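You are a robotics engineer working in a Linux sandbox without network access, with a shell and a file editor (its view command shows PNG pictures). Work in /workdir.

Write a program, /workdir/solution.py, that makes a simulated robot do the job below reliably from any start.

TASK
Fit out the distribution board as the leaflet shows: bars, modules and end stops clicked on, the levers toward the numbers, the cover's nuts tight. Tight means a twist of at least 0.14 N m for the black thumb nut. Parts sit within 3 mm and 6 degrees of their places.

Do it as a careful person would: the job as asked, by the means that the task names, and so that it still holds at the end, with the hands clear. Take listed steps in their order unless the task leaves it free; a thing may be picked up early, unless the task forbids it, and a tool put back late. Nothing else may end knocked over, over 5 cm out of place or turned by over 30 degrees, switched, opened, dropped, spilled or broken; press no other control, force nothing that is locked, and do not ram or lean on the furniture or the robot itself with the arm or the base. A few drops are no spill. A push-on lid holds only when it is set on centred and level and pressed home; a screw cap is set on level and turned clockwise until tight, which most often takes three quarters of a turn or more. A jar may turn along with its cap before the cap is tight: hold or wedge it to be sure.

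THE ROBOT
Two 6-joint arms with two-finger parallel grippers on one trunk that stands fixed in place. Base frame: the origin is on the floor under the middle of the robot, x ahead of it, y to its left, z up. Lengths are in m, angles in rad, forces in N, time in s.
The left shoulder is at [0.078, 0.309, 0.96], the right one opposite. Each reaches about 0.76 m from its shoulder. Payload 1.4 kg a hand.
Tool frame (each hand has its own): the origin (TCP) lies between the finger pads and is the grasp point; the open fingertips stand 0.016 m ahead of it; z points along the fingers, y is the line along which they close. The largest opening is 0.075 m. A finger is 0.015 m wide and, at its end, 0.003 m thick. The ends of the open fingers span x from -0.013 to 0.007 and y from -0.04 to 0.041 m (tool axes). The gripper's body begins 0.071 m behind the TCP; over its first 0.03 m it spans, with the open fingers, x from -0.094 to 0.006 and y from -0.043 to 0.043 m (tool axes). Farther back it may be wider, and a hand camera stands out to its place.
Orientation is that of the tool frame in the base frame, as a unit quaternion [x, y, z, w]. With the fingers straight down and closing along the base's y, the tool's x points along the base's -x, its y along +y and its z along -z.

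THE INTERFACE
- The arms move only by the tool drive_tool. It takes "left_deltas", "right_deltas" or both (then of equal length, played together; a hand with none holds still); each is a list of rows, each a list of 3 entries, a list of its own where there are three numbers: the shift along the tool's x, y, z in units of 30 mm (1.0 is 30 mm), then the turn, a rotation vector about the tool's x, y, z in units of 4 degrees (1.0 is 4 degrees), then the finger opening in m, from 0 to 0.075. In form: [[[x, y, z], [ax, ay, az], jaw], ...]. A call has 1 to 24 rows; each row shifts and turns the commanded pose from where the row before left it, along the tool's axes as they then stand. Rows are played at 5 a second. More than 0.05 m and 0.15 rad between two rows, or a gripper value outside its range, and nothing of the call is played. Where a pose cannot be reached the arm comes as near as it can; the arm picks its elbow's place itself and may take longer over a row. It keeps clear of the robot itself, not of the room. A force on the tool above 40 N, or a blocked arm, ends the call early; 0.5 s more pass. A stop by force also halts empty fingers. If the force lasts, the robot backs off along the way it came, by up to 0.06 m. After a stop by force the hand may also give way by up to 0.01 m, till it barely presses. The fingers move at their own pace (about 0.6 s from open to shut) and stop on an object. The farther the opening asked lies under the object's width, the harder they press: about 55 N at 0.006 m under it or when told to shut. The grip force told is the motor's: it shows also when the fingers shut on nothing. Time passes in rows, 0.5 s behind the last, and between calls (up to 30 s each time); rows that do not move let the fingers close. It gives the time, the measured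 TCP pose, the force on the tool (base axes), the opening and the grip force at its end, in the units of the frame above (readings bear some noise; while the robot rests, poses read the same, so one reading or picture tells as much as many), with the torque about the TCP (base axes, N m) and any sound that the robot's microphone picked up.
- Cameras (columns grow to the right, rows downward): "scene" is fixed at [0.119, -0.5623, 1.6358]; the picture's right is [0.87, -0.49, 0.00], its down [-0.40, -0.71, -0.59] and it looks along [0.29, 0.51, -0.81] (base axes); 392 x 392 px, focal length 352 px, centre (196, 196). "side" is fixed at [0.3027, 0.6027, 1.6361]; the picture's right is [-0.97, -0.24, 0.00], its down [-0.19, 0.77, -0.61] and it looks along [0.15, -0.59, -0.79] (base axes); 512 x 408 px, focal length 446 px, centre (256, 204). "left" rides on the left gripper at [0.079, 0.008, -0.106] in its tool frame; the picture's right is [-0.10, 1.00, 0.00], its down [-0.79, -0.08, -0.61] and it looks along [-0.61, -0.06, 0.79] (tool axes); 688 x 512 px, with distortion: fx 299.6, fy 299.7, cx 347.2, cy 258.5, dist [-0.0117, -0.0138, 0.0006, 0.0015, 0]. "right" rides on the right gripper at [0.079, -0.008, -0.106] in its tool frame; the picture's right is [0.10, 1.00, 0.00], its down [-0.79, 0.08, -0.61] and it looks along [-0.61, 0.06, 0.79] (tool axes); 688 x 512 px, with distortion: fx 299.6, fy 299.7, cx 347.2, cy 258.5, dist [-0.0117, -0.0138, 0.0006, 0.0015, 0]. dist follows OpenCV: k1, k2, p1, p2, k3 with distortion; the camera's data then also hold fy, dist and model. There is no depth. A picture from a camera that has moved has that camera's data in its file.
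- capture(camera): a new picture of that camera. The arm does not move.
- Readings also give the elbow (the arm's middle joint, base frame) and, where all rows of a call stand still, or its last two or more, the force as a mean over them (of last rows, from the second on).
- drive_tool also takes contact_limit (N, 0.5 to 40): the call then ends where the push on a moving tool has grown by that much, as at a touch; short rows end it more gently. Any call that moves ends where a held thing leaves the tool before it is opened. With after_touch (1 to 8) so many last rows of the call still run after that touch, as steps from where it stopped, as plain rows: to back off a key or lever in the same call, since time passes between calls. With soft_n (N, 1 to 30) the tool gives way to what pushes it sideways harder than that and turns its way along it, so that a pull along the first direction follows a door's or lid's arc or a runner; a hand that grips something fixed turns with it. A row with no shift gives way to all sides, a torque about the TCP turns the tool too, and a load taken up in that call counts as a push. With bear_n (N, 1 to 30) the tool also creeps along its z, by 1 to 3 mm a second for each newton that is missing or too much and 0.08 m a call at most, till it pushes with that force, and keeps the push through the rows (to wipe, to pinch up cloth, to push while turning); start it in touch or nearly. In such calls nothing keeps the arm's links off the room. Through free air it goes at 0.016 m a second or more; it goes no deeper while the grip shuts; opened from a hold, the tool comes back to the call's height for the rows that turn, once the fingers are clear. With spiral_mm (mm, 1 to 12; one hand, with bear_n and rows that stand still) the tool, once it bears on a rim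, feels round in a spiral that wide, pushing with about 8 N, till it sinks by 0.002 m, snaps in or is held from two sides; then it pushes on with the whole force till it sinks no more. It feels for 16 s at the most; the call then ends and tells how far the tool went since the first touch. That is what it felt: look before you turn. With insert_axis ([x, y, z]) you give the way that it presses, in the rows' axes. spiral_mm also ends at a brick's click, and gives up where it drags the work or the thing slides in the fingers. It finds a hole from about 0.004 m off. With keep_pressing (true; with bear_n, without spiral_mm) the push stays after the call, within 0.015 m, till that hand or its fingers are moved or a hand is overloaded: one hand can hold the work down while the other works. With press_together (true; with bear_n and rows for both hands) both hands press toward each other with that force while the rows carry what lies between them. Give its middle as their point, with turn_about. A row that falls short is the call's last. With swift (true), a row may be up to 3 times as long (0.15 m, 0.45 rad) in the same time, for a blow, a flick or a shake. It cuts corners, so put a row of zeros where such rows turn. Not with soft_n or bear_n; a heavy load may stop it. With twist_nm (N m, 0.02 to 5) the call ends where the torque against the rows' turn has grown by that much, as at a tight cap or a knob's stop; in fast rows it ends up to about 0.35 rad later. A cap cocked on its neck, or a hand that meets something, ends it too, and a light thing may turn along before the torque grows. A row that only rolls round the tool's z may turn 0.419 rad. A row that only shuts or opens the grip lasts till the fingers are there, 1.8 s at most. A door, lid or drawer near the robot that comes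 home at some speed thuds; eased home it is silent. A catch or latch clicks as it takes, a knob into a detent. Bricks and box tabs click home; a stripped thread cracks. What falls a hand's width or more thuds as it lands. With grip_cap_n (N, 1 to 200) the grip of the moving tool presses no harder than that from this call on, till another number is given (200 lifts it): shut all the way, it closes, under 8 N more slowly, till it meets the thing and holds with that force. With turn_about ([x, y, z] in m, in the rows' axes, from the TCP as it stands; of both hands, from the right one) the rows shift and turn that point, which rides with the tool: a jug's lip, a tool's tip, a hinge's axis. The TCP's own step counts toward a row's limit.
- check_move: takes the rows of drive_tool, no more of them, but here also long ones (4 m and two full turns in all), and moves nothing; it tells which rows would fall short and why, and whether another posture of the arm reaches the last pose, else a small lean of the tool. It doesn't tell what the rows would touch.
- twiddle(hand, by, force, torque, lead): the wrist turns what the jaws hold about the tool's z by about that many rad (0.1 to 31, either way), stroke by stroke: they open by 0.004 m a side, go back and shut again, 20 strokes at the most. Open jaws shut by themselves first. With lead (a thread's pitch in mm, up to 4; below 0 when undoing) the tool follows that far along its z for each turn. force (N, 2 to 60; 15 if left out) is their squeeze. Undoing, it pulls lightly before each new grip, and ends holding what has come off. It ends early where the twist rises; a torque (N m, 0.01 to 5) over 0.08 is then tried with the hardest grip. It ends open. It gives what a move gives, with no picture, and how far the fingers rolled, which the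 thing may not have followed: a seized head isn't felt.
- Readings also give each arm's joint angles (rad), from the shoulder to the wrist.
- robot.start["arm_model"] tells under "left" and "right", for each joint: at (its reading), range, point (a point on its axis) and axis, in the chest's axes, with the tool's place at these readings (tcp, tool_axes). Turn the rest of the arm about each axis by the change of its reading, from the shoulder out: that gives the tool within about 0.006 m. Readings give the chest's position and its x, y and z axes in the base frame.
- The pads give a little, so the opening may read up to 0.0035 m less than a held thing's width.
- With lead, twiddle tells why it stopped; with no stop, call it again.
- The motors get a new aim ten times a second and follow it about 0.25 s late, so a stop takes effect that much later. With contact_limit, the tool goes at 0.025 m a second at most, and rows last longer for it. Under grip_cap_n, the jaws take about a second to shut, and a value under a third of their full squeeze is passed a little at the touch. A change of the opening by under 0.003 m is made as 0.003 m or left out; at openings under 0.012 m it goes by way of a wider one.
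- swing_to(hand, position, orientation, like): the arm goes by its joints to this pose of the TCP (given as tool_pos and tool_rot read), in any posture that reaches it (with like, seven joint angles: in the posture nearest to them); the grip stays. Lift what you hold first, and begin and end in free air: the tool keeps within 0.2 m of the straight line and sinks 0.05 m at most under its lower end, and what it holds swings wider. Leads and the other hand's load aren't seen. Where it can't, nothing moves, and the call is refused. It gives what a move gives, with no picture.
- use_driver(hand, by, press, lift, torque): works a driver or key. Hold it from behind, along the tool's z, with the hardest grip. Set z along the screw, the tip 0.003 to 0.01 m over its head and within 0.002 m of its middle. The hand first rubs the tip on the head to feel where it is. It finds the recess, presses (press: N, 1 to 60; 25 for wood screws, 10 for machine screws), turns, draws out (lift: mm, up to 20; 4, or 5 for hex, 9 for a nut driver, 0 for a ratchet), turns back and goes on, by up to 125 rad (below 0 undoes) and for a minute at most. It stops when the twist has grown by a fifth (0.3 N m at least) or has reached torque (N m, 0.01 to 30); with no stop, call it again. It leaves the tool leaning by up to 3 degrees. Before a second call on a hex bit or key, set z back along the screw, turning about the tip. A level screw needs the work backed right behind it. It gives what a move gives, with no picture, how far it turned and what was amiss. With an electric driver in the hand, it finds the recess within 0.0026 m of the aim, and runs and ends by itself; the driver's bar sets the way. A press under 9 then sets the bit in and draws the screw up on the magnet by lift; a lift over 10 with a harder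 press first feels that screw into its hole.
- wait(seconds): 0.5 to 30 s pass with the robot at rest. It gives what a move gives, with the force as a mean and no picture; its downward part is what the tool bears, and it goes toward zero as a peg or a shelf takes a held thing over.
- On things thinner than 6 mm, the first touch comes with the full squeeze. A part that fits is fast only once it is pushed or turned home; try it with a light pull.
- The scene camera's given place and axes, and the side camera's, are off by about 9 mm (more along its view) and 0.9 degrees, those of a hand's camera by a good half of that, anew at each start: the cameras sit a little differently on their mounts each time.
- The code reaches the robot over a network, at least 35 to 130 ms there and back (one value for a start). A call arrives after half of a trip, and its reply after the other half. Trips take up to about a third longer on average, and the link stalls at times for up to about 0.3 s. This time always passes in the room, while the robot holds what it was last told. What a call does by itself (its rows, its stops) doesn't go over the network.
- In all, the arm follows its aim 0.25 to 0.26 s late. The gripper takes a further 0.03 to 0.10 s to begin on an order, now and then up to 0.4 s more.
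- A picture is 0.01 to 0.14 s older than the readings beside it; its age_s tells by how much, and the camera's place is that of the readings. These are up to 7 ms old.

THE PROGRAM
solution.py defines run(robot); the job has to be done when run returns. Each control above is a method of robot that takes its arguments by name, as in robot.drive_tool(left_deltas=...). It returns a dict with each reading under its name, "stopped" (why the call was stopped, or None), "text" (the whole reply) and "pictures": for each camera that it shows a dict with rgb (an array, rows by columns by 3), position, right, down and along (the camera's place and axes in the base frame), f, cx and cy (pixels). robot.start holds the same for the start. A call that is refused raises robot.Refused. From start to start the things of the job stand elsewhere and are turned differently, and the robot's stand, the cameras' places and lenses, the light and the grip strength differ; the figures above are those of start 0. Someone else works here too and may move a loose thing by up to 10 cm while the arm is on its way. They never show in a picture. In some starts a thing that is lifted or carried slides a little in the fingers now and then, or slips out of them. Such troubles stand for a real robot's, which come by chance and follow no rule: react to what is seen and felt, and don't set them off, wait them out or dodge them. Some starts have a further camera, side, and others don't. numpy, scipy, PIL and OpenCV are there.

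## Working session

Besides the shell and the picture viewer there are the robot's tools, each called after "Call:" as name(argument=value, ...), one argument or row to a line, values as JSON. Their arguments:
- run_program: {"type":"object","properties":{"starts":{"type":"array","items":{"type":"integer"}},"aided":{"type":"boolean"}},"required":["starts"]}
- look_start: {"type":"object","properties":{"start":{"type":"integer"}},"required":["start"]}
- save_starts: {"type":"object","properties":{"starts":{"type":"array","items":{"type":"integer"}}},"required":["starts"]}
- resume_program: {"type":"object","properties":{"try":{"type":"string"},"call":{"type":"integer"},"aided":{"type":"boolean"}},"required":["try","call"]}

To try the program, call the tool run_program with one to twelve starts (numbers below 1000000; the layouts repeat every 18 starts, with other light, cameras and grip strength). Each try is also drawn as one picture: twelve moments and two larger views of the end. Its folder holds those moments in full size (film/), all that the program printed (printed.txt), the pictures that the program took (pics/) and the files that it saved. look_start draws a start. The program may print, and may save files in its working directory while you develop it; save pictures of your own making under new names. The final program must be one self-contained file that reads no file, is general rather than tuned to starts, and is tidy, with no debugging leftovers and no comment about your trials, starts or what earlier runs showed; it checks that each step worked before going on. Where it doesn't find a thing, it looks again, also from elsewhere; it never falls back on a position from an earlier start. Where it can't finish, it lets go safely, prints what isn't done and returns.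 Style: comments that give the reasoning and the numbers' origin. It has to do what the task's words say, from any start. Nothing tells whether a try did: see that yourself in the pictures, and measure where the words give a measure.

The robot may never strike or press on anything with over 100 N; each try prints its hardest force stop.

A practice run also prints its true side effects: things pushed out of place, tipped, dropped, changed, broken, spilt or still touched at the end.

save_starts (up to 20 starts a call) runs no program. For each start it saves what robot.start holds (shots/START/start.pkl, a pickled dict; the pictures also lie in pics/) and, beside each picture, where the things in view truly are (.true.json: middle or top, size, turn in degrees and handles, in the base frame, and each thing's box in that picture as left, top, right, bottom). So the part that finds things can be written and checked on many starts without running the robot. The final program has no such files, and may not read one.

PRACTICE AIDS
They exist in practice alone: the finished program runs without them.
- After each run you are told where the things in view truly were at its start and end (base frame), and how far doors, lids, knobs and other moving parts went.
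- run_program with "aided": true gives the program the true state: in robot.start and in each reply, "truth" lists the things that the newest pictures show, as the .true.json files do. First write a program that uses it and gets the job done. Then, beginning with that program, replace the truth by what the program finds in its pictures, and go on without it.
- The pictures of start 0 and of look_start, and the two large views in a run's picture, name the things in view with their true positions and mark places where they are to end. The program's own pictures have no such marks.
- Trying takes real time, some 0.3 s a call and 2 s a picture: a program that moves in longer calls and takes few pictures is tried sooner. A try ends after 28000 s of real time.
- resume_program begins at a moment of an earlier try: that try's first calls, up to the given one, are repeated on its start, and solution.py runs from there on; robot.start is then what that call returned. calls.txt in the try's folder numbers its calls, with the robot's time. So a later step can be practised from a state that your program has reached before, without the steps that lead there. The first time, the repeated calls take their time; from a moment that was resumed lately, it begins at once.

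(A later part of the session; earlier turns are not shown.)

```bash
cd /workdir && sed -n 2520,2620p solution.py; sed -n 2700,2794p solution.py
```

```text
            thing.T, thing.fitted = seat, True


ACTIONS = {"pick": pick, "set down": set_down, "lay down": lay_down, "offer": hand_over, "drag": drag, "fit": fit_in}


# ---------------------------------------------------------------------------
# Tightening the nuts. An upright hand hardly reaches the studs, so the hand
# may be tilted and then circles the nut.
# ---------------------------------------------------------------------------
NUT_WIDTH, NUT_ROOM = 22 * MM, 10 * MM
TURN_STEP = 7.2 * DEG
NUT_GRIP = 55  # N; the pads then slip round the nut at about 0.5 N m, which spares the thread
TIGHT = 0.22  # N m; a margin on the 0.14 asked for


def catch_thread(arm, nut):
    """Turn a nut a little before it is let go, so that the fingers cannot lift it off again."""
    tools = [twisted(arm.tool(), np.concatenate([np.zeros(3), -k * TURN_STEP * Z]), nut.middle()) for k in range(1, 4)]
    with contextlib.suppress(Trouble):
        arm.follow([arm.motors(T) for T in tools], free=False)


def best_stroke(scene, nut, doubt):
    """An arm and its poses, in the nut's frame, for a long clockwise stroke with the hand as upright as it can be."""
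    angles, options, obstacles = -np.arange(round(2 * math.pi / TURN_STEP)) * TURN_STEP, [], scene.others(nut)
    for tilt in np.arange(-50, 51, 10) * DEG:
        # A corner of a tilted fingertip comes lower, so such a hand grips higher.
        grasps = poses((10 + 2 * abs(tilt)) * MM * Z, turns(2, angles) @ ry(tilt) @ DOWN) @ pose(MM * X - PAD)
        tools = shifted(nut.T, (seat_of(scene, (0, 0, POST_TOP + 3))[2, 3] - nut.T[2, 3]) * Z) @ grasps
        for arm in scene.arms:
            room = arm.calibration.rough_motors(arm.side, tools)[1]
            good = [free > 0.15 and clearance(hand_at(arm.side, T, NUT_WIDTH + NUT_ROOM), obstacles, 2 * MM) > 1.5 * MM
                    for T, free in zip(tools, room)]
            for first, count in itertools.product(range(len(angles)), range(5, 24, 2)):
                part = np.arange(first, first + count + 1) % len(angles)
                if all(good[k] for k in part):
                    cost = 13 / count + abs(tilt) + 6 * max(0, 0.45 - room[part].min()) ** 2 + doubt * np.random.random()
                    options.append((cost, arm, grasps[part]))
    if not options:
        raise Trouble("no hand can turn the nut")
    return min(options, key=lambda entry: entry[0])[1:]


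def turn_once(arm, nut, stroke):
    """Grip the nut, turn it and let go. Gives whether it resisted, and how far it was turned."""
    path = [arm.motors(nut.T @ grasp) for grasp in stroke]
    if arm.settle(nut.T @ stroke[0], 1.5 * MM, tries=4, height=0.7) > 4 * MM:
        raise Trouble("the fingers do not get round the nut")
    try:
        arm.set_jaw(NUT_WIDTH - SQUEEZE, grip_cap_n=NUT_GRIP)
        if abs(arm.width - NUT_WIDTH) > 4 * MM:
            raise Trouble("the jaws have missed the nut")
        stopped = arm.follow(path[1:], free=False, twist_nm=TIGHT)["stopped"]
        reached = np.linalg.norm(path - arm.q, axis=1).argmin()
    finally:
        arm.set_jaw(NUT_WIDTH + NUT_ROOM, grip_cap_n=200)
    if arm.adrift:
        arm.regain_track()
    arm.follow(path[:max(reached, 1)][::-1])
    return "torque" in (stopped or ""), reached * TURN_STEP


def tighten(scene, nut, doubt):
    """Turn a nut down stroke by stroke until it stands firm."""
    arm, stroke = best_stroke(scene, nut, doubt)
    down = seat_of(scene, (0, 0, POST_TOP + 3))[2, 3]
    arm.jaw = NUT_WIDTH + NUT_ROOM
    hover(scene, arm, nut.T @ stroke[0])
    descend(arm, nut.T @ stroke[0], True)
    firm, strokes_left = 0, 2 * math.pi * (THREAD / PITCH + 3) / (TURN_STEP * (len(stroke) - 1))
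    # Friction in the joints can pass for resistance once, so it has to be felt again, and more often while the count
    # of turns says that the nut is not yet down.
    while firm < (2 if nut.T[2, 3] < down + 0.3 * MM else 4):
        if strokes_left < 0:
            raise Trouble("the nut does not get tight")
        resisted, angle = turn_once(arm, nut, stroke)
        firm, strokes_left = (firm + 1) * resisted, strokes_left - 1
        nut.T = shifted(nut.T, -min(angle / (2 * math.pi) * PITCH * MM, nut.T[2, 3] - down) * Z)
    rise(scene, arm)
    seen = Thing(nut.kind, shifted(nut.T, (down - nut.T[2, 3]) * Z))
    found = fit(look(scene, arm), [seen], scene.others(nut), TABLE, seen.middle(), spread((0.7, 0.7, 3), 0.5))
    if found.twist[2] > 3 * MM:  # one picture tells its height to about 1.5 mm
        nut.T = shifted(seen.T, found.twist[2] * Z)
        raise Trouble("the nut is not down on the cover")
    nut.T = seen.T


# ---------------------------------------------------------------------------
# The job
# ---------------------------------------------------------------------------
MOST_TROUBLES, MOST_ACTIONS = 14, 60  # for one part


def move_both(scene, q):
    play({arm: [q, q] for arm in scene.arms})


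def calibrate_cameras(scene):
    for q in SURVEY:
        move_both(scene, q)


def recover(scene):
    """After a trouble: forget what has been dropped and get the hands clear."""
    for arm in scene.arms:
        if arm.has_lost():
            scene.forget(arm.held)
            arm.held = None
    for arm in scene.arms:
        with contextlib.suppress(Trouble):
            if height_of(arm.bodies()) < 0.08:
                rise(scene, arm)


def start_over(scene, wanted, wholly):
    """Perhaps things are not as believed: lay down what is held and forget what is doubtful, or all that is loose."""
    for arm in scene.arms:
        with contextlib.suppress(Trouble):
            if step := arm.held and Planner(scene, arm.held).way_down():
                lay_down(scene, arm.held, step)
    recover(scene)
    if not any(arm.held for arm in scene.arms):
        for thing in [thing for thing in scene.things if not thing.fitted]:
            if wholly or thing is wanted or not thing.flat:
                scene.forget(thing)


def install(scene, kind, seat):
    """Bring one part to its seat, whatever happens on the way. Gives whether it is there."""
    thing, troubles, surveys, scene.letdowns = None, 0, 0, []
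    for _ in range(MOST_ACTIONS):
        try:
            thing, doubt = thing if thing and thing.fitted else choose(scene, kind, seat), min(0.3 * troubles, 1.0)
            stray = in_the_way(scene, thing)
            if thing and thing.fitted:
                if thing.shape is NUT:
                    tighten(scene, thing, doubt)
                return True
            if not (thing and scene.surveyed or any(arm.held for arm in scene.arms)):
                for arm in scene.arms:
                    go_home(scene, arm)
                survey(scene, min(0.08 * surveys, 0.16))
                surveys += 1
            elif stray:
                put_aside(scene, stray, doubt)
            else:
                advance(scene, thing, seat, doubt)
        except (Trouble, ValueError, cv2.error) as trouble:  # the last two: a picture or a plan that makes no sense
            print("%s: %s" % (kind.name, trouble))
            troubles += 1
            recover(scene)
            if troubles % 3 == 0:
                start_over(scene, thing, troubles == 9)
        if troubles > MOST_TROUBLES or surveys > 5 + troubles:
            break
    return False


def begin(scene):
    """Get to know the cameras, the arms and the table. Gives whether that worked."""
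    for attempt in range(4):
        try:
            calibrate_cameras(scene)
            survey(scene, min(0.08 * attempt, 0.16))
            return True
        except Trouble as trouble:
            print("looking round: %s" % trouble)
    return False


def leave(scene):
    """Put down whatever is still in a hand, and take the hands away."""
    for arm in scene.arms:
        for doubt in (0.0, 0.5, 1.0):
            try:
                if arm.held:
                    put_aside(scene, arm.held, doubt)
                go_home(scene, arm)
            except Trouble as trouble:
                print("leaving: %s" % trouble)
                recover(scene)
        if arm.held:  # no set-down could be planned: lower it until it touches
            with contextlib.suppress(Trouble):
                arm.follow(arm.line(shifted(arm.tool(), -(height_of(arm.bodies()) + 3 * MM) * Z), 8 * MM), False, contact_limit=12)
                let_go(arm, JAW_ROOM)
                rise(scene, arm)


def run(robot):
    scene, to_do = Scene(robot), list(SEATS)
    if begin(scene):
        while to_do and install(scene, KINDS[to_do[0][0]], seat_of(scene, to_do[0][1])):
            to_do.pop(0)
    leave(scene)
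    print("Not done: %s." % ", ".join(name for name, _ in to_do) if to_do else "The board is fitted out and closed.")
```

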